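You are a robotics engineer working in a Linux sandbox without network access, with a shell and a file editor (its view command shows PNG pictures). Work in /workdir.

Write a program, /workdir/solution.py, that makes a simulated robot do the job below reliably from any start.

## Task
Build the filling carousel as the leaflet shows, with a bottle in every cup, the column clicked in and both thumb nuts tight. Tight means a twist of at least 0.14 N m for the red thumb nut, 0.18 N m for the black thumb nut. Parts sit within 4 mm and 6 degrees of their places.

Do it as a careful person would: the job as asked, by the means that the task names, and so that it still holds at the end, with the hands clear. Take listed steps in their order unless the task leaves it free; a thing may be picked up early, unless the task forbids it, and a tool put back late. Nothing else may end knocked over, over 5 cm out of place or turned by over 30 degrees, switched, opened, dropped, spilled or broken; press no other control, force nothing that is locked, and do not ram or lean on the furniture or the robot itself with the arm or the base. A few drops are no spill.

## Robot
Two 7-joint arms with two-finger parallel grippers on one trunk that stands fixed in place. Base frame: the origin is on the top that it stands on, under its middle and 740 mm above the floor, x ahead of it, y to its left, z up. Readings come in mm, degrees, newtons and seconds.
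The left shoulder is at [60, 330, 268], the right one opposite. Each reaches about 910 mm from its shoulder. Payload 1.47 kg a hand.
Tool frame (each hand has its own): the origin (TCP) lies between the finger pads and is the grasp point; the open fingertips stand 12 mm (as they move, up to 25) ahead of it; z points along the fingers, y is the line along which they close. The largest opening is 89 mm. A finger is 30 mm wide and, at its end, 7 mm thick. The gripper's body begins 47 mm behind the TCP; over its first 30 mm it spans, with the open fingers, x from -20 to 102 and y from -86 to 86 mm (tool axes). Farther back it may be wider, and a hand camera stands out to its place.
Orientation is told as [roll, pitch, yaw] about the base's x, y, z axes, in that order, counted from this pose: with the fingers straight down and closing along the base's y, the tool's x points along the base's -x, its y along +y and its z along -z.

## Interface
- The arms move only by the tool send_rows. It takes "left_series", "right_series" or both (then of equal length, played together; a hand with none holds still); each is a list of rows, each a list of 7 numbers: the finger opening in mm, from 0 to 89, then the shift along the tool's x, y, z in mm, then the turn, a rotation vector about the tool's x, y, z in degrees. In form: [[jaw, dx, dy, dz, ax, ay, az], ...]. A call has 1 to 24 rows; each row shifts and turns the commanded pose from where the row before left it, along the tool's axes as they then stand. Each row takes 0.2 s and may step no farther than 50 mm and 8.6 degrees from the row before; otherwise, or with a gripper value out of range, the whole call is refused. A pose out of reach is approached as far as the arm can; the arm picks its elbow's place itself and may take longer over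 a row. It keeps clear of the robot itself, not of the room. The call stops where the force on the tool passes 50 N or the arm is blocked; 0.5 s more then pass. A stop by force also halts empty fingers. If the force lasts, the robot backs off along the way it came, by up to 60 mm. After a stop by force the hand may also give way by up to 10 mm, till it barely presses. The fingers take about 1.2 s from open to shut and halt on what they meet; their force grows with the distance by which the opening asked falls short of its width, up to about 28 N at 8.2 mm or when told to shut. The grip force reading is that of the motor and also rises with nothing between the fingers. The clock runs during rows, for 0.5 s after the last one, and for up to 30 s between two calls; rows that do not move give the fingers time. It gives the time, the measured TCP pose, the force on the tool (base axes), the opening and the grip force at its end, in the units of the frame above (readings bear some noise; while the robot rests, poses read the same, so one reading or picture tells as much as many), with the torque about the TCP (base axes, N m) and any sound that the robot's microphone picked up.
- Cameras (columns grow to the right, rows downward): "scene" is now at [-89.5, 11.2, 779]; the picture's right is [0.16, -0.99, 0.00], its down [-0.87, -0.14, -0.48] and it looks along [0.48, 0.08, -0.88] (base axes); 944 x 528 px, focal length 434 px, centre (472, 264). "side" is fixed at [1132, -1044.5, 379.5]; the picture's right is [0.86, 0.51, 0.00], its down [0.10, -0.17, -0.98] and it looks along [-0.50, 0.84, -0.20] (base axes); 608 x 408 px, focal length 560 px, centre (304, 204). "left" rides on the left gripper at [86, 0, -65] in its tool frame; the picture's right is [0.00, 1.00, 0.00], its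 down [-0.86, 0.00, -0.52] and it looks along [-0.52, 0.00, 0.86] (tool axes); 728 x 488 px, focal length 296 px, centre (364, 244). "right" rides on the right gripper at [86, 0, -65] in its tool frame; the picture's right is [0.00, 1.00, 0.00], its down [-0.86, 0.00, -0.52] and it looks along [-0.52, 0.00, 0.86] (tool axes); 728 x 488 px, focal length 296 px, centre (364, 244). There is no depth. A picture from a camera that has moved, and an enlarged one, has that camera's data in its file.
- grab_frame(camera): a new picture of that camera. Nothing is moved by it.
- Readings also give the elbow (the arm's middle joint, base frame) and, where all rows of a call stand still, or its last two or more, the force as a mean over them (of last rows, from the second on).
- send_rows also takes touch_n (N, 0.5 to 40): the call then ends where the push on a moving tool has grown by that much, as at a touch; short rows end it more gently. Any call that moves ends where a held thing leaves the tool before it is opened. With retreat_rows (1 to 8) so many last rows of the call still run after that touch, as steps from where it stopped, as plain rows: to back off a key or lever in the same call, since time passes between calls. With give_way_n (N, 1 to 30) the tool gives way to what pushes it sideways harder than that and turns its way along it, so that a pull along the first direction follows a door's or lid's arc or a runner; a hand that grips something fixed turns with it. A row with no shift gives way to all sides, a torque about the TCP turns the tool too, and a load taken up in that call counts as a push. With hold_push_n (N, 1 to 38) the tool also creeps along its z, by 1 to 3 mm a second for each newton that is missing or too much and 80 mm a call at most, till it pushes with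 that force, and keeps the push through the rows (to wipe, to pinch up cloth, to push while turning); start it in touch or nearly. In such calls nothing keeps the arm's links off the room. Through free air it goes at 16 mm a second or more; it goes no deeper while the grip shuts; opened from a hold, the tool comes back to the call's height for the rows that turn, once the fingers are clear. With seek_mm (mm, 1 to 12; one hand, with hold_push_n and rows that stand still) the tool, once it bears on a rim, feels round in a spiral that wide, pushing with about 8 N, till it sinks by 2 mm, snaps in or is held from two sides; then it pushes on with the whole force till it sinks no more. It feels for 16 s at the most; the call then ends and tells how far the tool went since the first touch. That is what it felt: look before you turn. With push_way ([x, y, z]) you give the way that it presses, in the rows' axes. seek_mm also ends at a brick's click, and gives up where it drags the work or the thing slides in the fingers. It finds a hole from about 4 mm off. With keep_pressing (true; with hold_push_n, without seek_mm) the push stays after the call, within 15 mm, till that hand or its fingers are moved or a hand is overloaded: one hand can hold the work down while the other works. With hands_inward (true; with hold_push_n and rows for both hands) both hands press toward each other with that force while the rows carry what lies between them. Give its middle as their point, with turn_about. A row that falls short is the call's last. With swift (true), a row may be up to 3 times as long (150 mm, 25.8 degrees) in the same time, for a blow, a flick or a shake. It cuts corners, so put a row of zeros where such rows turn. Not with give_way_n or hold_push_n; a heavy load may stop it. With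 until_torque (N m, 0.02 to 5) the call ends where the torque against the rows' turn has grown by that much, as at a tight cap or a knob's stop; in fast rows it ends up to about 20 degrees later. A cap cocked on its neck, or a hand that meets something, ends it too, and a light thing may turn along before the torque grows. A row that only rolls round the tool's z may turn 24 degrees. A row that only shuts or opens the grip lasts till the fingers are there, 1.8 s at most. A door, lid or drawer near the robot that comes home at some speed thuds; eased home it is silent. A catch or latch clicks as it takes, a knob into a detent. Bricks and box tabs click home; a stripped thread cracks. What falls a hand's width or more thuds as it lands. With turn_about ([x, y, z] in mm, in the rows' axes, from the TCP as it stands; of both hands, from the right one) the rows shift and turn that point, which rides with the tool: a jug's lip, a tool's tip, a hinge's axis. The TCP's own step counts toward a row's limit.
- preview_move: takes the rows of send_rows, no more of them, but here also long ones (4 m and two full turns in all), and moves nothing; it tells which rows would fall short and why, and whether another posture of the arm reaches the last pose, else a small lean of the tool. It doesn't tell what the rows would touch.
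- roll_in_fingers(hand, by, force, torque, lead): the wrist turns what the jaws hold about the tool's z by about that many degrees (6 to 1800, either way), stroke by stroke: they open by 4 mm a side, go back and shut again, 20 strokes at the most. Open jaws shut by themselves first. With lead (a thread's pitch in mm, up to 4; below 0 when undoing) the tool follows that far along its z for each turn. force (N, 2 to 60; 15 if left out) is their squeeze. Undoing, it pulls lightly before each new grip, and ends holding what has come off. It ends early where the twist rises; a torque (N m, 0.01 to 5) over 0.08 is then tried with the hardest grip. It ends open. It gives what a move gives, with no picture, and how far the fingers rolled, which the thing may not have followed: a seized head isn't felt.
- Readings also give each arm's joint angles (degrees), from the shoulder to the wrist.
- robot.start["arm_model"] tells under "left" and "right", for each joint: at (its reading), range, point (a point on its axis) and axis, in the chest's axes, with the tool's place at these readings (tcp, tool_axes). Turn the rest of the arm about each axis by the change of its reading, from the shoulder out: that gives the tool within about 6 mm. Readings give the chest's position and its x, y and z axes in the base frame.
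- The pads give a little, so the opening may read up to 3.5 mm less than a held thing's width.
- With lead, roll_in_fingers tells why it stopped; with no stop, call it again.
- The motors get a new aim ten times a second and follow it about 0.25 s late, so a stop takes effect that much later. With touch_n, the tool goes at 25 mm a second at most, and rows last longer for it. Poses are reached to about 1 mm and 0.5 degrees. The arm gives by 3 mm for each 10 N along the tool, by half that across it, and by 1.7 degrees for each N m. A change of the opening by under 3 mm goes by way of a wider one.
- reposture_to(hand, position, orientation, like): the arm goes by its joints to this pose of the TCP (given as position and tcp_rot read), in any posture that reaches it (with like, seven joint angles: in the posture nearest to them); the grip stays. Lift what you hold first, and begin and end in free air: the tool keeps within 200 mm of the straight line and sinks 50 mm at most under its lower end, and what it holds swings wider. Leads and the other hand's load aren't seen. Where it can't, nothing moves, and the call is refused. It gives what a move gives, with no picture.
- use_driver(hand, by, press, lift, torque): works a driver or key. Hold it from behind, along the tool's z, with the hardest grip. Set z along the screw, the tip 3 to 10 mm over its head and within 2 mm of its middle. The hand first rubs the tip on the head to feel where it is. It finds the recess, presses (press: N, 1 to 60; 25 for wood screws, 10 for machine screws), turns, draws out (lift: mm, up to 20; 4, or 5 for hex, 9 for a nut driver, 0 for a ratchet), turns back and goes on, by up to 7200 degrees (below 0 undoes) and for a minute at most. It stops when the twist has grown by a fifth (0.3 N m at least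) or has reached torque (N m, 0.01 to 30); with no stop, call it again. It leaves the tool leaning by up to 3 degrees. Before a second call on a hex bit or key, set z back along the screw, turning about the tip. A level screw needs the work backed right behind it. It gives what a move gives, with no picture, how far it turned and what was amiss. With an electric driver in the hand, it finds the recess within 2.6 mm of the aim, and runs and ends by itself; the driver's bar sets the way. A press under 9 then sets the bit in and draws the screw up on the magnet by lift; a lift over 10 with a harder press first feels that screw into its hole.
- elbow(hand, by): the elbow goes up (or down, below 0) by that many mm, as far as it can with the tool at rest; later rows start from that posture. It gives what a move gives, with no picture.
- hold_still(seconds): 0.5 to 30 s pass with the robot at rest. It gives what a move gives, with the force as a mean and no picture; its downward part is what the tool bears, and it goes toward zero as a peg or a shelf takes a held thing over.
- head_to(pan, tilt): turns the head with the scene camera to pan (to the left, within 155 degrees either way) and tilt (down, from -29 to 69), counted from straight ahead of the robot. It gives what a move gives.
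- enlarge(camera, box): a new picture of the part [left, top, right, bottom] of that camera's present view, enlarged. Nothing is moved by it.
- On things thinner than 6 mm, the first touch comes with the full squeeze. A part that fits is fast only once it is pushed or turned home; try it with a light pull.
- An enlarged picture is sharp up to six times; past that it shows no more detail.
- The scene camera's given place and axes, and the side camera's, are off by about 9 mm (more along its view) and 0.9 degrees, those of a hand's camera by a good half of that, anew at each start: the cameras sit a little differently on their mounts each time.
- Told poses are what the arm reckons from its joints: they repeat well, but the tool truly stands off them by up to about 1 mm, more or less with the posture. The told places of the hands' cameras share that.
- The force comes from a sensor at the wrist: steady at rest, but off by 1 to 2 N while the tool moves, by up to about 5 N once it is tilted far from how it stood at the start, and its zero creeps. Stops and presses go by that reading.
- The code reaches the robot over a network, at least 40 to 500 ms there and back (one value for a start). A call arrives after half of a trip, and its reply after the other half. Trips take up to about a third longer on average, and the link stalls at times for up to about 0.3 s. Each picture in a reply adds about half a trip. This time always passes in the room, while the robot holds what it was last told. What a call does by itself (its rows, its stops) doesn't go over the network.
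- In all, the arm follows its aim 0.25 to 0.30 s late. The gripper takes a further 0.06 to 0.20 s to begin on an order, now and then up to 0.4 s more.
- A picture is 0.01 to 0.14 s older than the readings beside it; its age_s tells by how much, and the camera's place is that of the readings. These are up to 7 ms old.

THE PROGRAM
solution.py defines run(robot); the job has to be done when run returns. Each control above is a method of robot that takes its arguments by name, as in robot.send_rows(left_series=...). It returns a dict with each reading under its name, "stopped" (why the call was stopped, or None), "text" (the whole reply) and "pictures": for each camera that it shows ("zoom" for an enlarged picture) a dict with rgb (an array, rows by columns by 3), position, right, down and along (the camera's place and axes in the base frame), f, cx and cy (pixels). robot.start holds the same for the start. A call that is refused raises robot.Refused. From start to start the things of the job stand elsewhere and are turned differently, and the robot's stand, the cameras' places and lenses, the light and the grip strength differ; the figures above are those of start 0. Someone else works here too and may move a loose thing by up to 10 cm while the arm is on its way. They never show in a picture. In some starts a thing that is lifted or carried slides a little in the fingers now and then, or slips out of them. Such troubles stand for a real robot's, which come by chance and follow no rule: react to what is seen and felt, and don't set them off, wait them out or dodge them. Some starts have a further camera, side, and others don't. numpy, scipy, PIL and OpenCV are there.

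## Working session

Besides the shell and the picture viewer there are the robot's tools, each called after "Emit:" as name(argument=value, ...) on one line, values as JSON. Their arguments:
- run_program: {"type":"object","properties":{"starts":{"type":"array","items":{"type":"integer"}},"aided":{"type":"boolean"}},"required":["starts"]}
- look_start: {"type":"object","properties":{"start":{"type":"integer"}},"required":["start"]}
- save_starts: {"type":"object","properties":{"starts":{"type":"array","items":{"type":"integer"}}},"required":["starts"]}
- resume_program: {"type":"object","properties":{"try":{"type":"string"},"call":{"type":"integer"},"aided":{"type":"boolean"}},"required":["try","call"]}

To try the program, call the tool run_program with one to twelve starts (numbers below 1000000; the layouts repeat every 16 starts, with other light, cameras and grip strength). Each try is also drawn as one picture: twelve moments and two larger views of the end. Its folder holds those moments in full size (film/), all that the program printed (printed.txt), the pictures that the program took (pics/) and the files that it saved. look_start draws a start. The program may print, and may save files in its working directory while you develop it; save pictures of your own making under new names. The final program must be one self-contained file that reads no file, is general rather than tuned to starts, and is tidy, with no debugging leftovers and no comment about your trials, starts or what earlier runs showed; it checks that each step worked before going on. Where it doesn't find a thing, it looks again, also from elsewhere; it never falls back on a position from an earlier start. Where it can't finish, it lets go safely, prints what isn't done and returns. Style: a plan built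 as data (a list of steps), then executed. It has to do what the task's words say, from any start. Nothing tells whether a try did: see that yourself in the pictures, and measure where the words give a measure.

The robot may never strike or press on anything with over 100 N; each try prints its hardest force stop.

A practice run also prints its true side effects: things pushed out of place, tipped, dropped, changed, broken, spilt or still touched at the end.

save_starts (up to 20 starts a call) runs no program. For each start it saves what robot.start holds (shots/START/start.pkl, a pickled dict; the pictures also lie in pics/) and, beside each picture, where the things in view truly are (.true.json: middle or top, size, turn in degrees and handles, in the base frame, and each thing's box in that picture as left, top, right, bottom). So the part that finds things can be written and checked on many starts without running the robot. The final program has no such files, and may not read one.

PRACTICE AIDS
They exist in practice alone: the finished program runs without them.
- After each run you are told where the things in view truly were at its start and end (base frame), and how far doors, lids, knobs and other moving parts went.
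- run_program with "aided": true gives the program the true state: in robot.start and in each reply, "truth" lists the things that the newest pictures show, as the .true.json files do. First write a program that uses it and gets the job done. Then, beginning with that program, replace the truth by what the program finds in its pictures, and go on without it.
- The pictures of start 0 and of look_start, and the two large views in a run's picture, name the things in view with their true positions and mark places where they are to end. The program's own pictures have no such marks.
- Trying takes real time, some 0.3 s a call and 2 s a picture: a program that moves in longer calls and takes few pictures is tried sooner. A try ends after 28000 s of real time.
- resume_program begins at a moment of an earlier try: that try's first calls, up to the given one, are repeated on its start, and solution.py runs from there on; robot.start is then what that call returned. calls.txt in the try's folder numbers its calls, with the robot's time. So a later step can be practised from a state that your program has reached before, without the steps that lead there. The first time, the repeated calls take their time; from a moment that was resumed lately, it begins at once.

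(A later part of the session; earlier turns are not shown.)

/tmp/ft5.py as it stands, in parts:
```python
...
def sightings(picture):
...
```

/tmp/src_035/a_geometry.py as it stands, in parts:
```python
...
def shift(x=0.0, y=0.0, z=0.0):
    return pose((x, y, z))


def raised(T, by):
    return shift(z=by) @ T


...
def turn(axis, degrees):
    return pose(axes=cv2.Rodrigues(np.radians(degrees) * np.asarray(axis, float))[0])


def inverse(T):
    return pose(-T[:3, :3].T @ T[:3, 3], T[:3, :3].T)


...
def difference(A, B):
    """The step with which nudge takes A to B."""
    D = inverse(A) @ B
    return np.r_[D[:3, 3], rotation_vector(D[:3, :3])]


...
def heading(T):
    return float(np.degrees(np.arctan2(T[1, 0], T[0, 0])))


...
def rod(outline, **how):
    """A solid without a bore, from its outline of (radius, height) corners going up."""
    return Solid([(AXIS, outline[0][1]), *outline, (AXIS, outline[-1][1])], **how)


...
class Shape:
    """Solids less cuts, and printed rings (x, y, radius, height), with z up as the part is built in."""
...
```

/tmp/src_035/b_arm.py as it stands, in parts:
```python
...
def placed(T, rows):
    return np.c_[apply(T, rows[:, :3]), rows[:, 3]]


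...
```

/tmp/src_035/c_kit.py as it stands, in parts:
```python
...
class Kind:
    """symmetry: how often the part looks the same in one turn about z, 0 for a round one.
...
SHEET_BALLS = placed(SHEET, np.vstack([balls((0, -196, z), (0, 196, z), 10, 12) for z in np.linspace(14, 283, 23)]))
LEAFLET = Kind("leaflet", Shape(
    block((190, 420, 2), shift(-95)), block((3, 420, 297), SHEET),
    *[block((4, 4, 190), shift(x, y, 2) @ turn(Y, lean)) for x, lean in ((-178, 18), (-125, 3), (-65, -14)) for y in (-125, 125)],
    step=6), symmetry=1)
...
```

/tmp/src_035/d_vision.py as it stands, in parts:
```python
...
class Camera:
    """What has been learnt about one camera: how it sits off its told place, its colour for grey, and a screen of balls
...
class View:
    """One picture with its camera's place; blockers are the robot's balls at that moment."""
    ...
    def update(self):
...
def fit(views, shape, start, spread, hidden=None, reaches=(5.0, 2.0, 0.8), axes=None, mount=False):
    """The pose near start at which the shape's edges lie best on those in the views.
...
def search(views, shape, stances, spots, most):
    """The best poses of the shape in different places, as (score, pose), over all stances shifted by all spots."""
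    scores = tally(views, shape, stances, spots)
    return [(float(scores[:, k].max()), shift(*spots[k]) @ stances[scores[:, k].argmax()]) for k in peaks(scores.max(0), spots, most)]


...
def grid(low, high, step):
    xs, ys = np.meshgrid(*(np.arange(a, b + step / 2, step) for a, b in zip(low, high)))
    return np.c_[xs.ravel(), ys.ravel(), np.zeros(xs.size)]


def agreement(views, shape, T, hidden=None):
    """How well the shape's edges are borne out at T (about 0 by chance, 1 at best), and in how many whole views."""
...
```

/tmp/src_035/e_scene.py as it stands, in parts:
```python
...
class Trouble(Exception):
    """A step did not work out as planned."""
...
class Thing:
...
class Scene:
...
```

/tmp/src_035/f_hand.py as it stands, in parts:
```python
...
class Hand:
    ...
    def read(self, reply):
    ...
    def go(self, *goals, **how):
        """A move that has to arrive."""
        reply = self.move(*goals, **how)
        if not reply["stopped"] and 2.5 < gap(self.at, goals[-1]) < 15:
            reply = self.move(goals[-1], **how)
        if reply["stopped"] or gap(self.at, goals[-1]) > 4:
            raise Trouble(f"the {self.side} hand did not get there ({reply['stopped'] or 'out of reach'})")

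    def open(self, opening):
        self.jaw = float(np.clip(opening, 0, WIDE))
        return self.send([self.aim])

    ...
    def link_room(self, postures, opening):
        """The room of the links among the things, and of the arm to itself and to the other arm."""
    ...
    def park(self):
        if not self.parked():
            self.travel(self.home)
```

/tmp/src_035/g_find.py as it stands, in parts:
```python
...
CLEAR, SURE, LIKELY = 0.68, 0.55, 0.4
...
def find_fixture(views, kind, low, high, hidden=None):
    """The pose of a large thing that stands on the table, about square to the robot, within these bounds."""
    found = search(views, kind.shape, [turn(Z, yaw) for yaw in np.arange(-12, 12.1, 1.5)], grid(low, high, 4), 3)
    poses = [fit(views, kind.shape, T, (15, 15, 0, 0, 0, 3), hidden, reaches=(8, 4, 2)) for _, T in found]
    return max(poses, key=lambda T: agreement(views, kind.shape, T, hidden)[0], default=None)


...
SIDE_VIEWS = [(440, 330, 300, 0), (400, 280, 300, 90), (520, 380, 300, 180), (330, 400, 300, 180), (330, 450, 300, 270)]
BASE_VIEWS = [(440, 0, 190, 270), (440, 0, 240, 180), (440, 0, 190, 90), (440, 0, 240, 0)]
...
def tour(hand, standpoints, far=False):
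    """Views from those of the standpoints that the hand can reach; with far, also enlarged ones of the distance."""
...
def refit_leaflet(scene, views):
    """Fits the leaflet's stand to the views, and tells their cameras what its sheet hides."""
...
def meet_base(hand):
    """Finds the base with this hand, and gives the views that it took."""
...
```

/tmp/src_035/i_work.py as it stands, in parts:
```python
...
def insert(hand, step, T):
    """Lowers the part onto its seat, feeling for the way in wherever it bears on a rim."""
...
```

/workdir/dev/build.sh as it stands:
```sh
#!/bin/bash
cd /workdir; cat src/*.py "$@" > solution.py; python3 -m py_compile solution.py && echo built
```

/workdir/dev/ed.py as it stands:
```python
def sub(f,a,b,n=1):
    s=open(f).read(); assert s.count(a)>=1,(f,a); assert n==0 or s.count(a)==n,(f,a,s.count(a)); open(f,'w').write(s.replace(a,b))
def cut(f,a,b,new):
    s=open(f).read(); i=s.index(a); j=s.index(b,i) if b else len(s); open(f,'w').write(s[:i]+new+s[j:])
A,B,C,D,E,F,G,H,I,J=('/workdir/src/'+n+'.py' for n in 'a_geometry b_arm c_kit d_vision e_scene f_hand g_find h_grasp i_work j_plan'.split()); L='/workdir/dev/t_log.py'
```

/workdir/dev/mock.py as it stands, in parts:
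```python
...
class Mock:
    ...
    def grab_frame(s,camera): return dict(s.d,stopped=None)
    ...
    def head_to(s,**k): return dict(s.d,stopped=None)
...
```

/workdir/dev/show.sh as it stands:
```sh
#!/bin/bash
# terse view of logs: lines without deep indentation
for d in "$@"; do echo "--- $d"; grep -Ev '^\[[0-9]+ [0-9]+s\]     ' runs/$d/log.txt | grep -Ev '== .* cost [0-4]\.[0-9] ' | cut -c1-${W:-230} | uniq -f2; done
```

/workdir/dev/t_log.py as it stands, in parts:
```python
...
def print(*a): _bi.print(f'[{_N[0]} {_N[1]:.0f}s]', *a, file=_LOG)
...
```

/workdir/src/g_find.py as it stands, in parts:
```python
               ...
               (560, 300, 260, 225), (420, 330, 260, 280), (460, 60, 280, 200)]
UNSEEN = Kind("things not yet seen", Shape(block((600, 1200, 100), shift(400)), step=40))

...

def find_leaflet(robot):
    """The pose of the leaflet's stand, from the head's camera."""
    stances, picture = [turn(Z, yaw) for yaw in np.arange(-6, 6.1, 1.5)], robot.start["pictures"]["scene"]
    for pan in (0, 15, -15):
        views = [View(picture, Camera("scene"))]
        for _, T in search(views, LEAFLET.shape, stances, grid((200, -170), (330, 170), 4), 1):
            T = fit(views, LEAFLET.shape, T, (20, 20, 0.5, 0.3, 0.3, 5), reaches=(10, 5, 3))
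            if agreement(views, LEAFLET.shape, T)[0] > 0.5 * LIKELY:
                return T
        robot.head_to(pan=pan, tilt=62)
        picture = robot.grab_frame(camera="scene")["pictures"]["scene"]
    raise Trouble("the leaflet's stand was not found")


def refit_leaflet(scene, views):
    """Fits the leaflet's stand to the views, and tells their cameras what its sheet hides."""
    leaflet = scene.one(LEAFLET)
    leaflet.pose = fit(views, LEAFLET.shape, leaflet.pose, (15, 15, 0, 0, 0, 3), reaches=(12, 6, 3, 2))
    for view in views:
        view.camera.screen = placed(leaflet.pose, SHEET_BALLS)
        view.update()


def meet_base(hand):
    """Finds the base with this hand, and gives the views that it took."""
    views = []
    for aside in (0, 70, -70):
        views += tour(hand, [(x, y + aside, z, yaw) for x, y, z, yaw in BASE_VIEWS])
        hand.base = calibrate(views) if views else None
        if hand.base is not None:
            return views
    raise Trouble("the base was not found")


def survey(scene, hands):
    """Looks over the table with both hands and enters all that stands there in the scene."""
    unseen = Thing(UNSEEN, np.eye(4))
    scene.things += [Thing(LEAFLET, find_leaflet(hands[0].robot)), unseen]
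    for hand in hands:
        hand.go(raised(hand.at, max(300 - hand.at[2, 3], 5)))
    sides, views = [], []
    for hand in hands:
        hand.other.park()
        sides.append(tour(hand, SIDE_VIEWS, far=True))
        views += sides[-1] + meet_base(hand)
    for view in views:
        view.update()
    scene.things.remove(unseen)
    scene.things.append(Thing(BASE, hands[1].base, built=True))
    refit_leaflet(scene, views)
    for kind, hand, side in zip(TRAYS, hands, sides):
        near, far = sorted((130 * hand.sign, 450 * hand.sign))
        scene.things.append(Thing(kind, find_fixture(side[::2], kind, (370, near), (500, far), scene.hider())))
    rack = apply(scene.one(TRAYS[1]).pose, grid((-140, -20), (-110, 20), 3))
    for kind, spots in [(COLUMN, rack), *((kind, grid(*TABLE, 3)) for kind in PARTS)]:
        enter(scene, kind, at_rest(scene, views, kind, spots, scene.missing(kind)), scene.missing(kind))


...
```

```bash
cd /workdir; cp -r src /tmp/src_036; cat dev/ed.py; python3 - <<'EOF'
exec(open('/workdir/dev/ed.py').read())
cut(G,'def find_leaflet(robot):','def meet_base(hand):','''def sightings(picture):
    """The poses, as (score, pose), in which a picture from the head shows the leaflet's stand. How that camera sits is
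    told by where it shows the arms' feet."""
    for height in (-16, -8, 0, 8, 16):
        view = View(picture, Camera("scene"))
        stances = [shift(z=height) @ turn(Z, yaw) for yaw in np.arange(-3, 3.1, 0.5)]
        for _, feet in search([view], FEET, stances, grid((-54, -45), (54, 45), 3), 1):
            feet = fit([view], FEET, feet, (8, 8, 8, 0.6, 0.6, 1), reaches=(6, 4, 2, 2))
            score = agreement([view], FEET, feet)[0]
            view.camera.mount = difference(view.told, inverse(feet) @ view.told)
            view.update()
            T = find_fixture([view], LEAFLET, (220, -150), (310, 150))
            if T is not None:
                yield (score + agreement([view], LEAFLET.shape, T)[0]) / 2, T


def find_leaflet(robot):
    """The pose of the leaflet's stand; the head looks again from other angles while that is in doubt."""
    found = list(sightings(robot.start["pictures"]["scene"]))
    for pan in (0, 15, -15):
        if not any(score > LIKELY for score, _ in found):
            robot.head_to(pan=pan, tilt=62)
            found += sightings(robot.grab_frame(camera="scene")["pictures"]["scene"])
    score, T = max(found, key=lambda pair: pair[0], default=(0, None))
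    if score < 0.5 * LIKELY:
        raise Trouble("the leaflet's stand was not found")
    return T


''')
sub(G,'''UNSEEN = Kind(''','''FEET = Shape(*[rod([(62, 0), (62, 6), (47, 6), (47, 100)], frame=shift(60, y)) for y in (-330, 330)], step=4)
UNSEEN = Kind(''')
sub(G,'''    unseen = Thing(UNSEEN, np.eye(4))
    scene.things += [Thing(LEAFLET, find_leaflet(hands[0].robot)), unseen]
    for hand in hands:
''','''    leaflet, unseen = Thing(LEAFLET, find_leaflet(hands[0].robot)), Thing(UNSEEN, np.eye(4))
    scene.things += [leaflet, unseen]
    for hand in hands:
        hand.camera.screen = placed(leaflet.pose, SHEET_BALLS)
''')
sub(G,'''    refit_leaflet(scene, views)
''','')
EOF
grep -n "refit_leaflet" -r src dev/*.py | cut -c1-150
cat > dev/s1.py <<'EOF'
exec(open('/workdir/dev/lib.py').read())
sys.path.insert(0,'/workdir/dev'); from mock import Mock
ns=sorted((int(n) for n in os.listdir('/workdir/shots')),key=lambda n:(n%16,n))[int(sys.argv[1])::int(sys.argv[2])]
for n in ns:
    t=time.process_time()
    r=Mock(globals(),n); sc=Scene(); H=[Hand(r,s,sc) for s in('left','right')]; H[0].other,H[1].other=H[1],H[0]
    score,T=max(sightings(r.start['pictures']['scene']),key=lambda p:p[0])
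    sc.things+=[Thing(LEAFLET,T),Thing(UNSEEN,np.eye(4))]; out=[round(h.link_room([h.q],89)) for h in H]
    try:
        for h in H: h.go(raised(h.at, max(300 - h.at[2, 3], 5)))
        out+=[round(h.link_room([h.q],89)) for h in H]
        for h in H:
            h.other.park(); out+=['|',len(tour(h,SIDE_VIEWS)),len(tour(h,BASE_VIEWS))]
        H[1].park()
    except Trouble as e: out.append(e)
    print(n%16,n,round(score,2),T[:2,3].round(1),round(heading(T),1),*out,'calls',r.calls,round(time.process_time()-t),flush=True)
EOF
export OMP_NUM_THREADS=1; timeout 560 python3 dev/s1.py 0 2 > /tmp/o1 2>&1 & timeout 560 python3 dev/s1.py 1 2 > /tmp/o2 2>&1; wait; sort -n -k1 -k2 /tmp/o1 /tmp/o2
```

```text
def sub(f,a,b,n=1):
    s=open(f).read(); assert s.count(a)>=1,(f,a); assert n==0 or s.count(a)==n,(f,a,s.count(a)); open(f,'w').write(s.replace(a,b))
def cut(f,a,b,new):
    s=open(f).read(); i=s.index(a); j=s.index(b,i) if b else len(s); open(f,'w').write(s[:i]+new+s[j:])
A,B,C,D,E,F,G,H,I,J=('/workdir/src/'+n+'.py' for n in 'a_geometry b_arm c_kit d_vision e_scene f_hand g_find h_grasp i_work j_plan'.split()); L='/workdir/dev/t_log.py'
0 0 0.46 [259.5  38.3] 0.0 34 34 34 34 | 5 4 | 5 4 calls 29 5
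0 112 0.44 [260.2  37.9] 0.5 7 34 7 34 | 5 4 | 5 4 calls 32 5
0 128 0.48 [260.4  38.4] 0.4 -4 34 -3 34 | 5 4 | 5 4 calls 29 4
0 144 0.48 [260.4  38.4] 0.1 9 34 10 34 | 5 4 | 5 4 calls 28 4
0 160 0.5 [259.9  37.4] -0.0 -16 34 -5 34 | 5 4 | 5 4 calls 28 4
0 176 0.42 [260.   37.2] 0.1 0 34 1 34 | 5 4 | 5 4 calls 29 4
1 1 0.43 [265.7 -58.5] 1.4 34 22 34 22 | 5 4 | 5 4 calls 27 4
1 33 0.44 [264.4 -58.8] 1.2 34 20 34 20 | 5 4 | 5 4 calls 27 4
1 113 0.45 [265.8 -58.2] 1.2 34 22 34 22 | 5 4 | 5 4 calls 27 4
1 129 0.47 [265.9 -58.5] 1.2 34 22 34 22 | 5 4 | 5 4 calls 27 4
1 145 0.48 [266.5 -59.1] 1.4 34 22 34 22 | 5 4 | 5 4 calls 27 4
1 161 0.45 [265. -59.] 1.2 34 21 34 21 | 5 4 | 5 4 calls 27 4
1 177 0.46 [266.  -59.3] 1.3 34 22 34 22 | 5 4 | 5 4 calls 27 4
2 2 0.49 [260.4  38.5] 0.5 34 34 34 34 | 5 4 | 5 4 calls 29 4
2 114 0.49 [259.5  38.8] -0.1 34 34 34 34 | 5 4 | 5 4 calls 28 4
2 130 0.49 [259.4  37.6] -0.0 34 34 34 34 | 5 4 | 5 4 calls 28 4
2 146 0.49 [259.9  38. ] -0.0 34 34 34 34 | 5 4 | 5 4 calls 29 4
2 162 0.49 [260.1  37.8] 0.4 34 34 34 34 | 5 4 | 5 4 calls 29 4
2 178 0.45 [260.3  38.6] 0.3 22 34 23 34 | 5 4 | 5 4 calls 27 4
3 3 0.46 [256.1  18.1] 0.8 -10 34 -7 34 | 5 4 | 5 4 calls 28 4
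3 115 0.52 [256.8  17.8] 0.4 -1 34 0 34 | 5 4 | 5 4 calls 27 4
3 131 0.5 [255.7  17.8] 0.6 18 34 24 34 | 5 4 | 5 4 calls 27 3
3 147 0.47 [256.2  17. ] 0.5 14 34 14 34 | 5 4 | 5 4 calls 28 4
3 163 0.43 [255.4  17.1] 0.2 34 34 34 34 | 5 4 | 5 4 calls 29 4
3 179 0.47 [256.   16.3] 0.8 30 23 31 20 | 5 4 | 5 4 calls 29 4
4 4 0.49 [260.3  38.3] 0.4 34 34 34 34 | 5 4 | 5 4 calls 28 3
4 100 0.46 [260.4  39. ] 0.4 34 34 34 34 | 5 4 | 5 4 calls 28 4
4 116 0.51 [259.6  36.3] -0.0 34 34 34 34 | 5 4 | 5 4 calls 29 4
4 132 0.48 [259.2  38. ] 0.1 34 34 34 34 | 5 4 | 5 4 calls 28 4
4 148 0.47 [259.1  37.3] 0.1 34 34 34 34 | 5 4 | 5 4 calls 29 4
4 164 0.5 [260.6  38.9] 0.1 34 34 34 34 | 5 4 | 5 4 calls 29 4
5 5 0.45 [256.1  34.9] 0.4 -37 34 -31 34 | 5 4 | 5 4 calls 29 4
5 101 0.42 [255.8  33.7] 0.4 10 34 16 34 | 5 4 | 5 4 calls 27 4
5 117 0.45 [255.7  34.9] 0.4 29 34 29 34 | 5 4 | 5 4 calls 27 4
5 133 0.47 [254.9  34.2] 0.1 29 34 29 34 | 5 4 | 5 4 calls 28 4
5 149 0.48 [255.3  34.6] 0.0 34 34 34 34 | 5 4 | 5 4 calls 29 4
5 165 0.46 [256.2  34.4] 0.1 12 34 13 34 | 5 4 | 5 4 calls 27 4
6 6 0.49 [260.4  38.3] 0.4 34 34 34 34 | 5 4 | 5 4 calls 28 4
6 102 0.46 [259.5  36.7] 0.1 34 34 34 34 | 5 4 | 5 4 calls 29 4
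6 118 0.5 [260.4  37.9] 0.1 34 34 34 34 | 5 4 | 5 4 calls 28 4
6 134 0.47 [259.2  37.7] 0.1 34 34 34 34 | 5 4 | 5 4 calls 28 4
6 150 0.49 [258.8  37.5] 0.1 34 34 34 34 | 5 4 | 5 4 calls 28 4
6 166 0.44 [259.9  37.7] 0.2 34 34 34 34 | 5 4 | 5 4 calls 28 4
7 7 0.49 [260.3  37.5] 0.4 4 34 4 34 | 5 4 | 5 4 calls 33 4
7 103 0.49 [260.8  38.6] 0.2 -19 34 -9 34 | 5 4 | 5 4 calls 28 4
7 119 0.47 [260.3  36.9] -0.0 34 34 34 34 | 5 4 | 5 4 calls 28 4
7 135 0.46 [260.2  37.4] -0.0 -26 34 -19 34 | 5 4 | 5 4 calls 27 4
7 151 0.45 [260.6  37.6] 0.5 16 34 17 34 | 5 4 | 5 4 calls 29 4
7 167 0.45 [260.6  37.9] 0.0 -38 34 -30 34 | 5 4 | 5 4 calls 29 4
8 8 0.46 [259.5 -12.4] 0.1 34 34 34 34 | 5 4 | 5 4 calls 33 4
8 104 0.49 [259.5 -12.2] -0.1 34 34 34 34 | 5 4 | 5 4 calls 32 4
8 120 0.45 [259.3 -10.5] 0.2 34 33 34 33 | 5 4 | 5 4 calls 27 4
8 136 0.49 [259.4 -12.8] -0.0 34 34 34 34 | 5 4 | 5 4 calls 32 4
8 152 0.49 [259.2 -11.4] 0.3 34 34 34 34 | 5 4 | 5 4 calls 32 4
8 168 0.43 [260.6 -11.8] 0.2 34 32 34 32 | 5 4 | 5 4 calls 32 4
9 9 0.5 [259.5  37.4] -0.1 -6 34 -3 34 | 5 4 | 5 4 calls 27 4
9 105 0.48 [260.   36.9] 0.1 34 34 34 34 | 5 4 | 5 4 calls 28 4
9 121 0.5 [260.1  37.7] 0.2 12 34 13 34 | 5 4 | 5 4 calls 28 4
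9 137 0.5 [260.1  38.7] 0.5 34 34 34 34 | 5 4 | 5 4 calls 27 4
9 153 0.47 [260.7  37.9] 0.4 19 34 19 34 | 5 4 | 5 4 calls 29 4
9 169 0.5 [259.6  38.1] 0.1 34 34 34 34 | 5 4 | 5 4 calls 28 3
10 10 0.48 [265.2 -59.3] 1.3 34 21 34 21 | 5 4 | 5 4 calls 27 4
10 106 0.46 [264.7 -58.9] 1.2 34 21 34 21 | 5 4 | 5 4 calls 27 4
10 122 0.49 [265. -58.] 1.3 34 22 34 22 | 5 4 | 5 4 calls 27 4
10 138 0.45 [265.9 -59.7] 1.0 34 21 34 21 | 5 4 | 5 4 calls 27 4
10 154 0.45 [265.6 -60.4] 1.2 34 21 34 21 | 5 4 | 5 4 calls 27 3
10 170 0.47 [265.3 -58.2] 1.3 34 22 34 22 | 5 4 | 5 4 calls 27 3
11 11 0.46 [254.9  28.6] 0.1 34 34 34 34 | 5 4 | 5 4 calls 28 4
11 107 0.46 [254.4  26.3] 0.0 34 32 34 30 | 5 4 | 5 4 calls 29 4
11 123 0.48 [254.   25.9] -0.2 34 32 34 30 | 5 4 | 5 4 calls 29 4
11 139 0.48 [254.1  27.4] -0.3 34 34 34 34 | 5 4 | 5 4 calls 28 3
11 155 0.46 [254.7  27.6] -0.2 27 34 28 34 | 5 4 | 5 4 calls 27 3
11 171 0.45 [255.  28.] -0.1 34 34 34 34 | 5 4 | 5 4 calls 27 3
12 12 0.42 [267.7 -60.4] 0.5 34 22 34 22 | 5 4 | 5 4 calls 27 3
12 108 0.45 [265.9 -60.2] 0.9 34 20 34 20 | 5 4 | 5 4 calls 28 3
12 124 0.42 [264.6 -59. ] 1.4 34 16 34 16 | 5 4 | 5 4 calls 27 3
12 140 0.5 [266.  -59.5] 1.2 34 22 34 22 | 5 4 | 5 4 calls 27 3
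12 156 0.5 [265.1 -58.3] 1.2 34 22 34 22 | 5 4 | 5 4 calls 27 3
12 172 0.45 [266.2 -58.7] 1.3 34 18 34 18 | 5 4 | 5 4 calls 27 3
13 13 0.46 [253.3   3.6] -0.7 -34 34 -31 34 | 5 4 | 5 4 calls 27 4
13 109 0.48 [253.3   5. ] -0.7 2 34 9 34 | 5 4 | 5 4 calls 33 4
13 125 0.46 [253.    5.4] -0.6 34 34 34 34 | 5 4 | 5 4 calls 32 4
13 141 0.46 [254.6   3.2] -0.8 -9 34 -8 34 | 5 4 | 5 4 calls 27 3
13 157 0.46 [252.6   5. ] -0.8 -17 34 -16 34 | 5 4 | 5 4 calls 34 3
13 173 0.45 [253.8   5.1] -0.5 8 28 18 28 | 5 4 | 5 4 calls 28 4
14 14 0.42 [261.2 -10.9] 0.3 34 31 34 31 | 5 4 | 5 4 calls 27 3
14 110 0.51 [261.1 -12.7] -0.0 34 34 34 34 | 5 4 | 5 4 calls 27 3
14 126 0.49 [260.2 -11.2] 0.5 34 34 34 34 | 5 4 | 5 4 calls 27 3
14 142 0.45 [259.5 -12.1] -0.1 20 34 20 34 | 5 4 | 5 4 calls 32 4
14 158 0.53 [261.2 -13.6] -0.4 34 33 34 33 | 5 4 | 5 4 calls 27 3
14 174 0.46 [260.  -11.3] 0.4 34 34 34 34 | 5 4 | 5 4 calls 32 3
15 15 0.5 [257.4  37.4] 0.8 29 34 29 34 | 5 4 | 5 4 calls 27 3
15 111 0.5 [256.8  38.1] 0.7 32 34 32 34 | 5 4 | 5 4 calls 28 3
15 127 0.42 [258.1  38.3] 0.7 33 34 33 34 | 5 4 | 5 4 calls 29 3
15 143 0.52 [257.9  37.7] 0.8 34 34 34 34 | 5 4 | 5 4 calls 28 3
15 159 0.46 [257.   36.9] 0.4 34 34 34 34 | 5 4 | 5 4 calls 29 3
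15 175 0.5 [256.3  40.4] 0.9 32 34 32 34 | 5 4 | 5 4 calls 27 4
```

```bash
cd /workdir; dev/build.sh dev/t_log.py; rm -rf /tmp/src_037; cp -r src /tmp/src_037
```

```text
built
```

Emit:
run_program(starts=[33,43,45,46])

```text
start 33: the program ran to its end; ended at 1161 s after 603 calls; force stops 0; side effects: none; picture: runs/042_start33/film.png
truly, at the start (base frame, mm): carousel base middle [386.0, -39.0, 30.0], turned 94.0 degrees; thrust ring middle [389.0, -453.0, 16.0], turned 93.0 degrees; turntable middle [530.0, -421.0, 27.0], turned -75.0 degrees; index pin middle [562.0, -119.0, 22.0], turned -40.0 degrees; ruled bottle middle [390.0, 169.0, 44.0], turned -79.0 degrees; ruled bottle middle [294.0, 252.0, 44.0], turned 4.0 degrees; ruled bottle middle [488.0, 422.0, 40.0], turned 10.0 degrees; ruled bottle middle [606.0, 190.0, 40.0], turned 98.0 degrees; ruled bottle middle [328.0, 125.0, 44.0], turned 16.0 degrees; ruled bottle middle [135.0, 228.0, 40.0], turned -13.0 degrees; spacer tube middle [572.0, -60.0, 35.0], turned -96.0 degrees; funnel arm middle [540.0, 206.0, 27.0], turned 90.0 degrees; collar funnel middle [548.0, 294.0, 33.0], turned -82.0 degrees; strainer middle [374.0, 370.0, 9.0], turned -67.0 degrees; dust lid middle [469.0, 280.0, 17.0], turned -20.0 degrees; square column middle [314.0, -377.0, 22.0], turned -7.0 degrees
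truly, at the end (base frame, mm): carousel base middle [386.0, -39.0, 30.0], turned 94.0 degrees; thrust ring middle [387.0, -71.0, 17.0], turned 101.0 degrees; turntable middle [388.0, -71.0, 34.0], turned 94.0 degrees; index pin middle [461.0, -66.0, 26.0], turned -110.0 degrees; ruled bottle middle [345.0, -100.0, 63.0], turned -84.0 degrees; ruled bottle middle [435.0, -93.0, 63.0], turned 10.0 degrees; ruled bottle middle [341.0, -49.0, 63.0], turned 18.0 degrees; ruled bottle middle [384.0, -20.0, 63.0], turned 105.0 degrees; ruled bottle middle [392.0, -123.0, 63.0], turned 45.0 degrees; ruled bottle middle [430.0, -42.0, 63.0], turned -8.0 degrees; spacer tube middle [381.0, 44.0, 85.0], turned -87.0 degrees; funnel arm middle [382.0, 13.0, 135.0], turned 93.0 degrees; collar funnel middle [384.0, -19.0, 135.0], turned -51.0 degrees; strainer middle [385.0, -19.0, 167.0], turned -72.0 degrees; dust lid middle [385.0, -18.0, 183.0], turned -26.0 degrees; square column middle [381.0, 44.0, 87.0], turned 93.0 degrees
calls 603 sim 1161 cpu 160 real 1389 MB 674

start 43: the program ran to its end; ended at 949 s after 490 calls; force stops 0; side effects: none; picture: runs/042_start43/film.png
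truly, at the start (base frame, mm): carousel base middle [377.0, 53.0, 30.0], turned 88.0 degrees; thrust ring middle [386.0, -287.0, 16.0], turned 89.0 degrees; turntable middle [516.0, -238.0, 27.0], turned 89.0 degrees; index pin middle [552.0, 24.0, 22.0], turned -83.0 degrees; ruled bottle middle [600.0, 137.0, 40.0], turned 139.0 degrees; ruled bottle middle [487.0, 388.0, 44.0], turned 16.0 degrees; ruled bottle middle [246.0, 282.0, 40.0], turned 75.0 degrees; ruled bottle middle [529.0, 142.0, 40.0], turned 157.0 degrees; ruled bottle middle [365.0, 305.0, 44.0], turned -139.0 degrees; ruled bottle middle [327.0, 411.0, 44.0], turned -39.0 degrees; spacer tube middle [407.0, -232.0, 39.0], turned 112.0 degrees; funnel arm middle [554.0, 295.0, 27.0], turned 165.0 degrees; collar funnel middle [379.0, 536.0, 29.0], turned -54.0 degrees; strainer middle [455.0, 323.0, 13.0], turned 90.0 degrees; dust lid middle [555.0, 510.0, 13.0], turned 108.0 degrees; square column middle [317.0, -205.0, 22.0], turned -45.0 degrees
truly, at the end (base frame, mm): carousel base middle [377.0, 53.0, 30.0], turned 88.0 degrees; thrust ring middle [376.0, 20.0, 17.0], turned 88.0 degrees; turntable middle [376.0, 20.0, 34.0], turned 88.0 degrees; index pin middle [449.0, 19.0, 26.0], turned 12.0 degrees; ruled bottle middle [377.0, 72.0, 63.0], turned 136.0 degrees; ruled bottle middle [330.0, -4.0, 63.0], turned 7.0 degrees; ruled bottle middle [422.0, 45.0, 63.0], turned 74.0 degrees; ruled bottle middle [332.0, 47.0, 63.0], turned 167.0 degrees; ruled bottle middle [374.0, -32.0, 63.0], turned -156.0 degrees; ruled bottle middle [421.0, -7.0, 63.0], turned -18.0 degrees; spacer tube middle [380.0, 135.0, 85.0], turned 88.0 degrees; funnel arm middle [379.0, 104.0, 135.0],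 turned 88.0 degrees; collar funnel middle [378.0, 73.0, 135.0], turned -59.0 degrees; strainer middle [378.0, 73.0, 167.0], turned 90.0 degrees; dust lid middle [379.0, 73.0, 183.0], turned 114.0 degrees; square column middle [380.0, 136.0, 87.0], turned -2.0 degrees
calls 490 sim 949 cpu 102 real 1135 MB 673

start 45: the program ran to its end; ended at 987 s after 493 calls; force stops 0; side effects: none; picture: runs/042_start45/film.png
truly, at the start (base frame, mm): carousel base middle [453.0, 34.0, 30.0], turned 93.0 degrees; thrust ring middle [379.0, -311.0, 16.0], turned 90.0 degrees; turntable middle [517.0, -321.0, 27.0], turned 75.0 degrees; index pin middle [228.0, -259.0, 22.0], turned 180.0 degrees; ruled bottle middle [211.0, 276.0, 40.0], turned 23.0 degrees; ruled bottle middle [430.0, 322.0, 44.0], turned 62.0 degrees; ruled bottle middle [442.0, 394.0, 44.0], turned 162.0 degrees; ruled bottle middle [424.0, 528.0, 40.0], turned -155.0 degrees; ruled bottle middle [257.0, 487.0, 40.0], turned -13.0 degrees; ruled bottle middle [377.0, 228.0, 44.0], turned -47.0 degrees; spacer tube middle [590.0, -40.0, 35.0], turned 7.0 degrees; funnel arm middle [555.0, 264.0, 25.0], turned 103.0 degrees; collar funnel middle [366.0, 379.0, 33.0], turned -86.0 degrees; strainer middle [170.0, 425.0, 9.0], turned 76.0 degrees; dust lid middle [510.0, 384.0, 17.0], turned -70.0 degrees; square column middle [310.0, -230.0, 22.0], turned 40.0 degrees
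truly, at the end (base frame, mm): carousel base middle [453.0, 34.0, 30.0], turned 93.0 degrees; thrust ring middle [454.0, 2.0, 17.0], turned 85.0 degrees; turntable middle [454.0, 2.0, 34.0], turned 93.0 degrees; index pin middle [527.0, 6.0, 26.0], turned 169.0 degrees; ruled bottle middle [498.0, 31.0, 63.0], turned 32.0 degrees; ruled bottle middle [409.0, 26.0, 63.0], turned 69.0 degrees; ruled bottle middle [452.0, 54.0, 63.0], turned 161.0 degrees; ruled bottle middle [410.0, -26.0, 63.0], turned -164.0 degrees; ruled bottle middle [501.0, -21.0, 63.0], turned -42.0 degrees; ruled bottle middle [457.0, -50.0, 63.0], turned -57.0 degrees; spacer tube middle [449.0, 117.0, 85.0], turned 3.0 degrees; funnel arm middle [450.0, 86.0, 135.0], turned 93.0 degrees; collar funnel middle [452.0, 55.0, 135.0], turned -82.0 degrees; strainer middle [452.0, 55.0, 167.0], turned 70.0 degrees; dust lid middle [452.0, 55.0, 183.0], turned -64.0 degrees; square column middle [448.0, 117.0, 87.0], turned 3.0 degrees
calls 493 sim 987 cpu 176 real 1267 MB 671

start 46: the program ran to its end; ended at 1768 s after 811 calls; force stops 0; side effects: none; picture: runs/042_start46/film.png
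truly, at the start (base frame, mm): carousel base middle [512.0, 10.0, 30.0], turned 85.0 degrees; thrust ring middle [370.0, -377.0, 16.0], turned 90.0 degrees; turntable middle [519.0, -402.0, 27.0], turned 84.0 degrees; index pin middle [447.0, -208.0, 26.0], turned 35.0 degrees; ruled bottle middle [318.0, 456.0, 40.0], turned -149.0 degrees; ruled bottle middle [409.0, 491.0, 40.0], turned 46.0 degrees; ruled bottle middle [476.0, 454.0, 40.0], turned -165.0 degrees; ruled bottle middle [331.0, -67.0, 40.0], turned 107.0 degrees; ruled bottle middle [423.0, 319.0, 44.0], turned -154.0 degrees; ruled bottle middle [230.0, 267.0, 40.0], turned -168.0 degrees; spacer tube middle [340.0, -122.0, 35.0], turned 119.0 degrees; funnel arm middle [566.0, 353.0, 25.0], turned -155.0 degrees; collar funnel middle [349.0, 74.0, 29.0], turned 121.0 degrees; strainer middle [448.0, 242.0, 13.0], turned -165.0 degrees; dust lid middle [351.0, 332.0, 17.0], turned 87.0 degrees; square column middle [300.0, -297.0, 22.0], turned 81.0 degrees
truly, at the end (base frame, mm): carousel base middle [512.0, 10.0, 30.0], turned 85.0 degrees; thrust ring middle [509.0, -22.0, 17.0], turned 84.0 degrees; turntable middle [508.0, -22.0, 34.0], turned 85.0 degrees; index pin middle [581.0, -28.0, 26.0], turned 114.0 degrees; ruled bottle middle [552.0, -52.0, 63.0], turned -141.0 degrees; ruled bottle middle [337.0, -123.0, 40.0], turned -54.0 degrees; ruled bottle middle [514.0, 30.0, 63.0], turned -168.0 degrees; ruled bottle middle [340.0, -252.0, 44.0], turned 175.0 degrees; ruled bottle middle [466.0, 7.0, 63.0], turned -146.0 degrees; ruled bottle middle [556.0, 0.0, 63.0], turned 174.0 degrees; spacer tube middle [519.0, 93.0, 85.0], turned 84.0 degrees; funnel arm middle [516.0,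 62.0, 135.0], turned 84.0 degrees; collar funnel middle [513.0, 30.0, 135.0], turned 117.0 degrees; strainer middle [513.0, 30.0, 167.0], turned -166.0 degrees; dust lid middle [513.0, 30.0, 183.0], turned 82.0 degrees; square column middle [519.0, 93.0, 87.0], turned -5.0 degrees
calls 811 sim 1768 cpu 464 real 2160 MB 664
```

```bash
cd /workdir; for r in runs/042_start33 runs/042_start43 runs/042_start45; do W=200 dev/show.sh $(basename $r) | grep -v "SHORT\|SWERVE\|winding\|cost [0-5]\.\|tighten True" | head -30; done; W=220 dev/show.sh 042_start46 | grep -v "SWERVE\|winding" | head -80
```

```text
--- 042_start33
[55 80s] survey 56cpu [] [array([-4.4,  1.5,  8.8,  0.3,  0.1,  0. ]), array([-7.8, -4.9, -5.2, -0.1, -0.3,  0.1])]
[92 156s] turntable: the turntable slipped out of the fingers
[108 176s] stock 3cpu gone [] new [('turntable', [505.0, -285.0, 34.0], 6)] missing []
[132 215s] == red thumb nut [ 199. -331.    8.] t0 right None 0cpu
[134 222s] == red thumb nut [ 199. -331.    8.] t0 left None 1cpu
[141 232s] == red thumb nut [ 199. -331.    8.] t0 right cost 7.5 w27.3 slant 20 tip [-7.8  1.6  8.5] 35cpu
[160 282s] put down [ 400. -289.   12.] 0
[182 461s]    roll r torqu=0.17 | fingers rolled: 437.0 / strokes: 5 / stopped: the twist at the wrist rose to the torque asked for | F [-0.3 -0.1 -0.1] w 41.5 at [387.6 -71.1  80.7]
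[355 659s] == column [ 314. -376.   22.] t90 right cost 9.2 w16 slant 45 tip [ 4.  -0.  62.5] 0cpu
[359 667s] column: the column lies otherwise than it seemed
[361 670s] == column [ 314. -379.   15.] t90 right cost 13.8 w16 slant 30 tip [  0.   -0.  117.5] 2cpu
[365 678s] column: the column lies otherwise than it seemed
[367 680s] == column [ 314. -378.   22.] t90 right cost 10.2 w16 slant 30 tip [  4.   -0.  117.5] 2cpu
[380 698s]  SLID column [-0.3  0.7 -1.4 -0.1 -0.2  0.1] w 16.0  g [-0.9 -0.   0.5] 0.65 0.58
[385 704s]    send r touch=6 | heard: snap / row 1 (right hand): TOUCH | F [-0.8 -0.4 -4.4] w 16.0 at [381.8  26.3 143. ]
[427 755s]  SLID funnel arm [-1.  -0.2  8.5  0.1 -0.5 -0.1] w 26.0  g [-0.  0.  1.] 0.84 0.83
[427 755s] funnel arm: the funnel arm has slid in the fingers
[464 955s]    roll r torqu=0.22 | fingers rolled: 532.0 / strokes: 6 / stopped: the twist at the wrist rose to the torque asked for | F [-0.1 -0.6 -0.5] w 41.5 at [380.7  44.1 180.8]
[476 970s] funnel: the funnel is not where it was
[492 988s] stock 3cpu gone [] new [('funnel', [507.0, 292.0, 24.0], 76)] missing []
[492 988s] == funnel [507. 292.  24.] t76 left cost 7.6 w51.3 slant 31 tip [ 4.  0. 49.] 1cpu
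[506 1014s]   DRIFT left [-82.  -8. 149. 118. -43.  71. -60.] [-76.  -9. 142. 118. -42.  71. -61.]
[514 1023s]    send l hold_=10 | the left: [0.9, 0.1, -11.3] / row 6 (left hand): it sank and bears again, or is held from two sides | F [-3.2  0.6  2.1] w 50.8 at [376.  -24.9 169.9]
[574 1093s]  DOUBT bottle [ 0.6  2.7 -0.1 -0.3 -0.  -0.2] 0.72 3.24 
[583 1112s]  DOUBT bottle [ 0.6  2.7  0.2  0.   0.  -0.3] 0.68 3.68 
[583 1112s]  DOUBT bottle [ 0.1  3.8 -0.3 -0.7  0.1  0. ] 0.74 2.91 
[592 1132s]  DOUBT bottle [ 0.3  3.9  0.2 -0.2 -0.1  0.8] 0.73 3.70 
[592 1132s]  DOUBT bottle [-0.1  3.6 -0.1 -0.1  0.5 -0.7] 0.74 3.37 
[601 1152s]  DOUBT bottle [ 0.2  3.5  0.2  0.4  0.1 -0.6] 0.76 3.65 
--- 042_start43
[55 75s] survey 52cpu [] [array([-3. , -1.6, -0.9, -0.3, -0. ,  0.1]), array([-0.7, -0.2,  6.2,  0. ,  0.1,  0.1])]
[124 352s]    roll r torqu=0.17 | fingers rolled: 490.0 / strokes: 5 / stopped: the twist at the wrist rose to the torque asked for | F [ 0.1  0.  -0.5] w 42.0 at [376.3  19.4  80.3]
[274 523s]   DRIFT left [  81. -107.  -61.  170.  -64.  111.   56.] [ 76. -99. -60. 170. -61. 104.  52.]
[294 546s] == column [ 317. -206.   23.] t90 right cost 9.9 w16 slant 45 tip [ 4.   0.  62.5] 1cpu
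[317 579s]    send r touch=6 | heard: snap / row 1 (right hand): TOUCH | F [ 0.   0.7 -3.2] w 16.0 at [366.2 135.   93.9]
[393 824s]    roll r torqu=0.22 | fingers rolled: 543.0 / strokes: 6 / stopped: the twist at the wrist rose to the torque asked for | F [ 0.   0.1 -0.6] w 42.0 at [379.8 134.2 178.9]
[490 949s] The carousel is built.
[490 949s] END [490, 948.9]
--- 042_start45
[58 81s] survey 50cpu [] [array([-5.1, -4.7,  6.4,  0.1, -0.3, -0.1]), array([ 4.3, -0.7,  2.4,  0.4,  0.1, -0.2])]
[127 341s]    roll r torqu=0.17 | fingers rolled: 385.0 / strokes: 5 / stopped: the twist at the wrist rose to the torque asked for | F [-0.2 -0.3 -0.3] w 42.0 at [454.6   1.7  79. ]
[296 572s] == column [ 311. -228.   22.] t90 right cost 9.5 w16 slant 45 tip [ 4.  -0.  62.5] 0cpu
[318 611s]    send r hold_=10 | the right: [-3.9, 0.3, -29.8] / heard: snap / row 6 (right hand): it sank and bears again, or is held from two sides | F [ 0.  -0.4 -0.3] w 15.9 at [433.8 116.5  95.9]
[362 673s]  SLID funnel arm [ 1.   0.7 -0.3 -0.1  1.   0.3] w 26.1  g [0. 0. 1.] 0.85 0.82
[369 682s]    send l hold_=10 | the left: [-1.1, 0.6, -26.0] / row 6 (left hand): it sank and bears again, or is held from two sides | F [ 0.3 -0.7  1. ] w 26.1 at [448.7 118.4 158.6]
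[397 860s]    roll r torqu=0.22 | fingers rolled: 478.0 / strokes: 5 / stopped: the twist at the wrist rose to the torque asked for | F [-1.3  0.  -1.2] w 42.0 at [449.1 117.4 178.3]
[427 902s]    send l hold_=10 | the left: [-0.9, 1.5, -11.6] / row 6 (left hand): it sank and bears again, or is held from two sides | F [0.3 0.6 0.5] w 50.7 at [452.7  57.8 173.8]
[434 908s] == strainer [172. 427.   9.] t0 left cost 8.9 w52 slant 30 tip [-3.2  2.5 11.5] 7cpu
[493 987s] The carousel is built.
[493 987s] END [493, 987.1]
--- 042_start46
[56 85s] survey 50cpu [] [array([-3.2, -4.7,  1.4, -0.3,  0. ,  0.2]), array([-4.1,  1.4, -3.8, -0.1,  0. ,  0.2])]
[96 175s]  SLID turntable [ 0.2 -0.4  1.5 -0.   0.1  0. ] w 29.6  g [-0.  0.  1.] 0.79 0.76
[104 186s] == red thumb nut [ 232. -298.    8.] t0 right None 1cpu
[130 369s]    roll l torqu=0.17 | fingers rolled: 463.0 / strokes: 5 / stopped: the twist at the wrist rose to the torque asked for | F [-0.3  0.2  0. ] w 41.5 at [508.3 -21.6  80.6]
[134 374s]    tighten True [0.24, 0.01]
[310 602s] == column [ 299. -297.   22.] t90 right cost 9.2 w16 slant 30 tip [ 4.  -0.  67.5] 1cpu
[328 628s]    send r touch=6 | heard: snap / row 1 (right hand): TOUCH | F [ 1.4  0.8 -2.4] w 16.0 at [502.4  94.2  94. ]
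[405 882s]    roll r torqu=0.22 | fingers rolled: 489.0 / strokes: 5 / stopped: the twist at the wrist rose to the torque asked for | F [ 0.3 -0.3  0. ] w 42.2 at [519.2  92.4 179.5]
[416 894s]    tighten True [0.22, 0.22, 0.18, -0.01, 0.14, 0.19, 0.23, 0.25, 0.2]
[501 1008s]  DOUBT red thumb nut [ 0.2 -2.6 -0.1  0.5 -0.3 -0.2] 0.81 3.00 
[511 1028s]  DOUBT red thumb nut [ 0.1 -2.7 -0.   0.5  0.1 -0.2] 0.66 2.90 
[511 1028s]  DOUBT index pin [-0.  -3.4  0.1  1.1 -0.1 -0.2] 0.83 2.75 
[517 1048s]  DOUBT bottle [-0.2 -3.5 -0.   0.4  0.5  0.1] 0.55 3.62 
[526 1066s]  DOUBT bottle [ 0.1 -3.9  0.6  0.9 -0.  -0.7] 0.59 3.74 
[526 1066s] bottle: the bottle sits askew
[528 1070s]  DOUBT bottle [-0.9 -1.3 -0.1 -0.1  1.  -0.2] 0.36 2.75 
[537 1090s]  DOUBT bottle [-0.2 -2.3  0.2  0.4 -0.6  0.6] 0.32 3.43 
[537 1090s] bottle: the bottle sits askew
[541 1101s] == bottle [504. -74.  63.] t1 right cost 7.3 w19.2 slant 1 tip [ 5.  10.5 67.1] 10cpu
[553 1127s] bottle: the right hand did not get there (out of reach)
[561 1136s] put down [ 400. -240.   44.] 0
[561 1136s] bottle: the bottle could not be set as it was held
[574 1154s] bottle: there is no room for the right hand
[582 1166s] put down [ 340. -121.   40.] 0
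[582 1166s] bottle: the bottle could not be set as it was held
[584 1169s] == bottle [ 400. -240.   44.] t0 right None 17cpu
[585 1188s] == bottle [ 400. -240.   44.] t0 left None 11cpu
[603 1220s] put down [ 340. -250.   44.] 1
[603 1220s] == bottle [ 340. -121.   40.] t0 right None 11cpu
[604 1233s] == bottle [ 340. -121.   40.] t0 left None 10cpu
[622 1266s] put down [ 339. -120.   40.] 1
[622 1266s] == bottle [ 340. -250.   44.] t1 right None 12cpu
[623 1280s] == bottle [ 340. -250.   44.] t1 left None 10cpu
[641 1312s] put down [ 340. -250.   44.] 3
[641 1312s] == bottle [ 340. -250.   44.] t3 right None 12cpu
[642 1326s] == bottle [ 340. -250.   44.] t3 left None 10cpu
[656 1353s]   DRIFT right [ 41. -31. -28. 159. -18.  50. -86.] [ 39. -30. -26. 159. -16.  50. -78.]
[657 1353s]  SLID bottle [-0.  -0.2  5.8  0.1  7.1  0. ] w 18.7  g [-0.  0.  1.] 0.44 0.82
[662 1359s] put down [ 345. -261.   37.] 5
[662 1359s] == bottle [ 345. -261.   37.] t5 right None 16cpu
[663 1378s] == bottle [ 345. -261.   37.] t5 left None 10cpu
[666 1392s] bottle: the bottle is not where it was
[681 1411s] stock 1cpu gone [] new [('bottle', [346.0, -265.0, 44.0], 0)] missing []
[681 1411s] == bottle [ 346. -265.   44.] t0 right None 16cpu
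[683 1435s] == bottle [ 346. -265.   44.] t0 left None 11cpu
[701 1468s] put down [ 363. -336.   44.] 0
[701 1468s] == bottle [ 363. -336.   44.] t0 right None 16cpu
[702 1486s] == bottle [ 363. -336.   44.] t0 left None 9cpu
[720 1516s] put down [ 411. -480.   40.] 0
[720 1516s] == bottle [ 411. -480.   40.] t0 right None 21cpu
[721 1540s] == bottle [ 411. -480.   40.] t0 left None 6cpu
[739 1567s] put down [ 363. -336.   44.] 0
[739 1567s] == bottle [ 363. -336.   44.] t0 right None 18cpu
[740 1588s] == bottle [ 363. -336.   44.] t0 left None 9cpu
[758 1619s] put down [ 410. -480.   40.] 0
[758 1619s] == bottle [ 410. -480.   40.] t0 right None 19cpu
[759 1640s] == bottle [ 410. -480.   40.] t0 left None 7cpu
[777 1669s] put down [ 339. -253.   44.] 0
[777 1669s] == bottle [ 339. -121.   40.] t1 right None 12cpu
[778 1684s] == bottle [ 339. -121.   40.] t1 left None 13cpu
[797 1722s] put down [ 340. -121.   40.] 2
[797 1722s] == bottle [ 340. -121.   40.] t2 right None 13cpu
[798 1738s] == bottle [ 340. -121.   40.] t2 left None 13cpu
[810 1766s] bottle: the fingers did not reach the bottle
[810 1766s] Giving up: the bottle could not be built in
[811 1768s] Not done: bottle, bottle
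[811 1768s] END [811, 1767.6]
```

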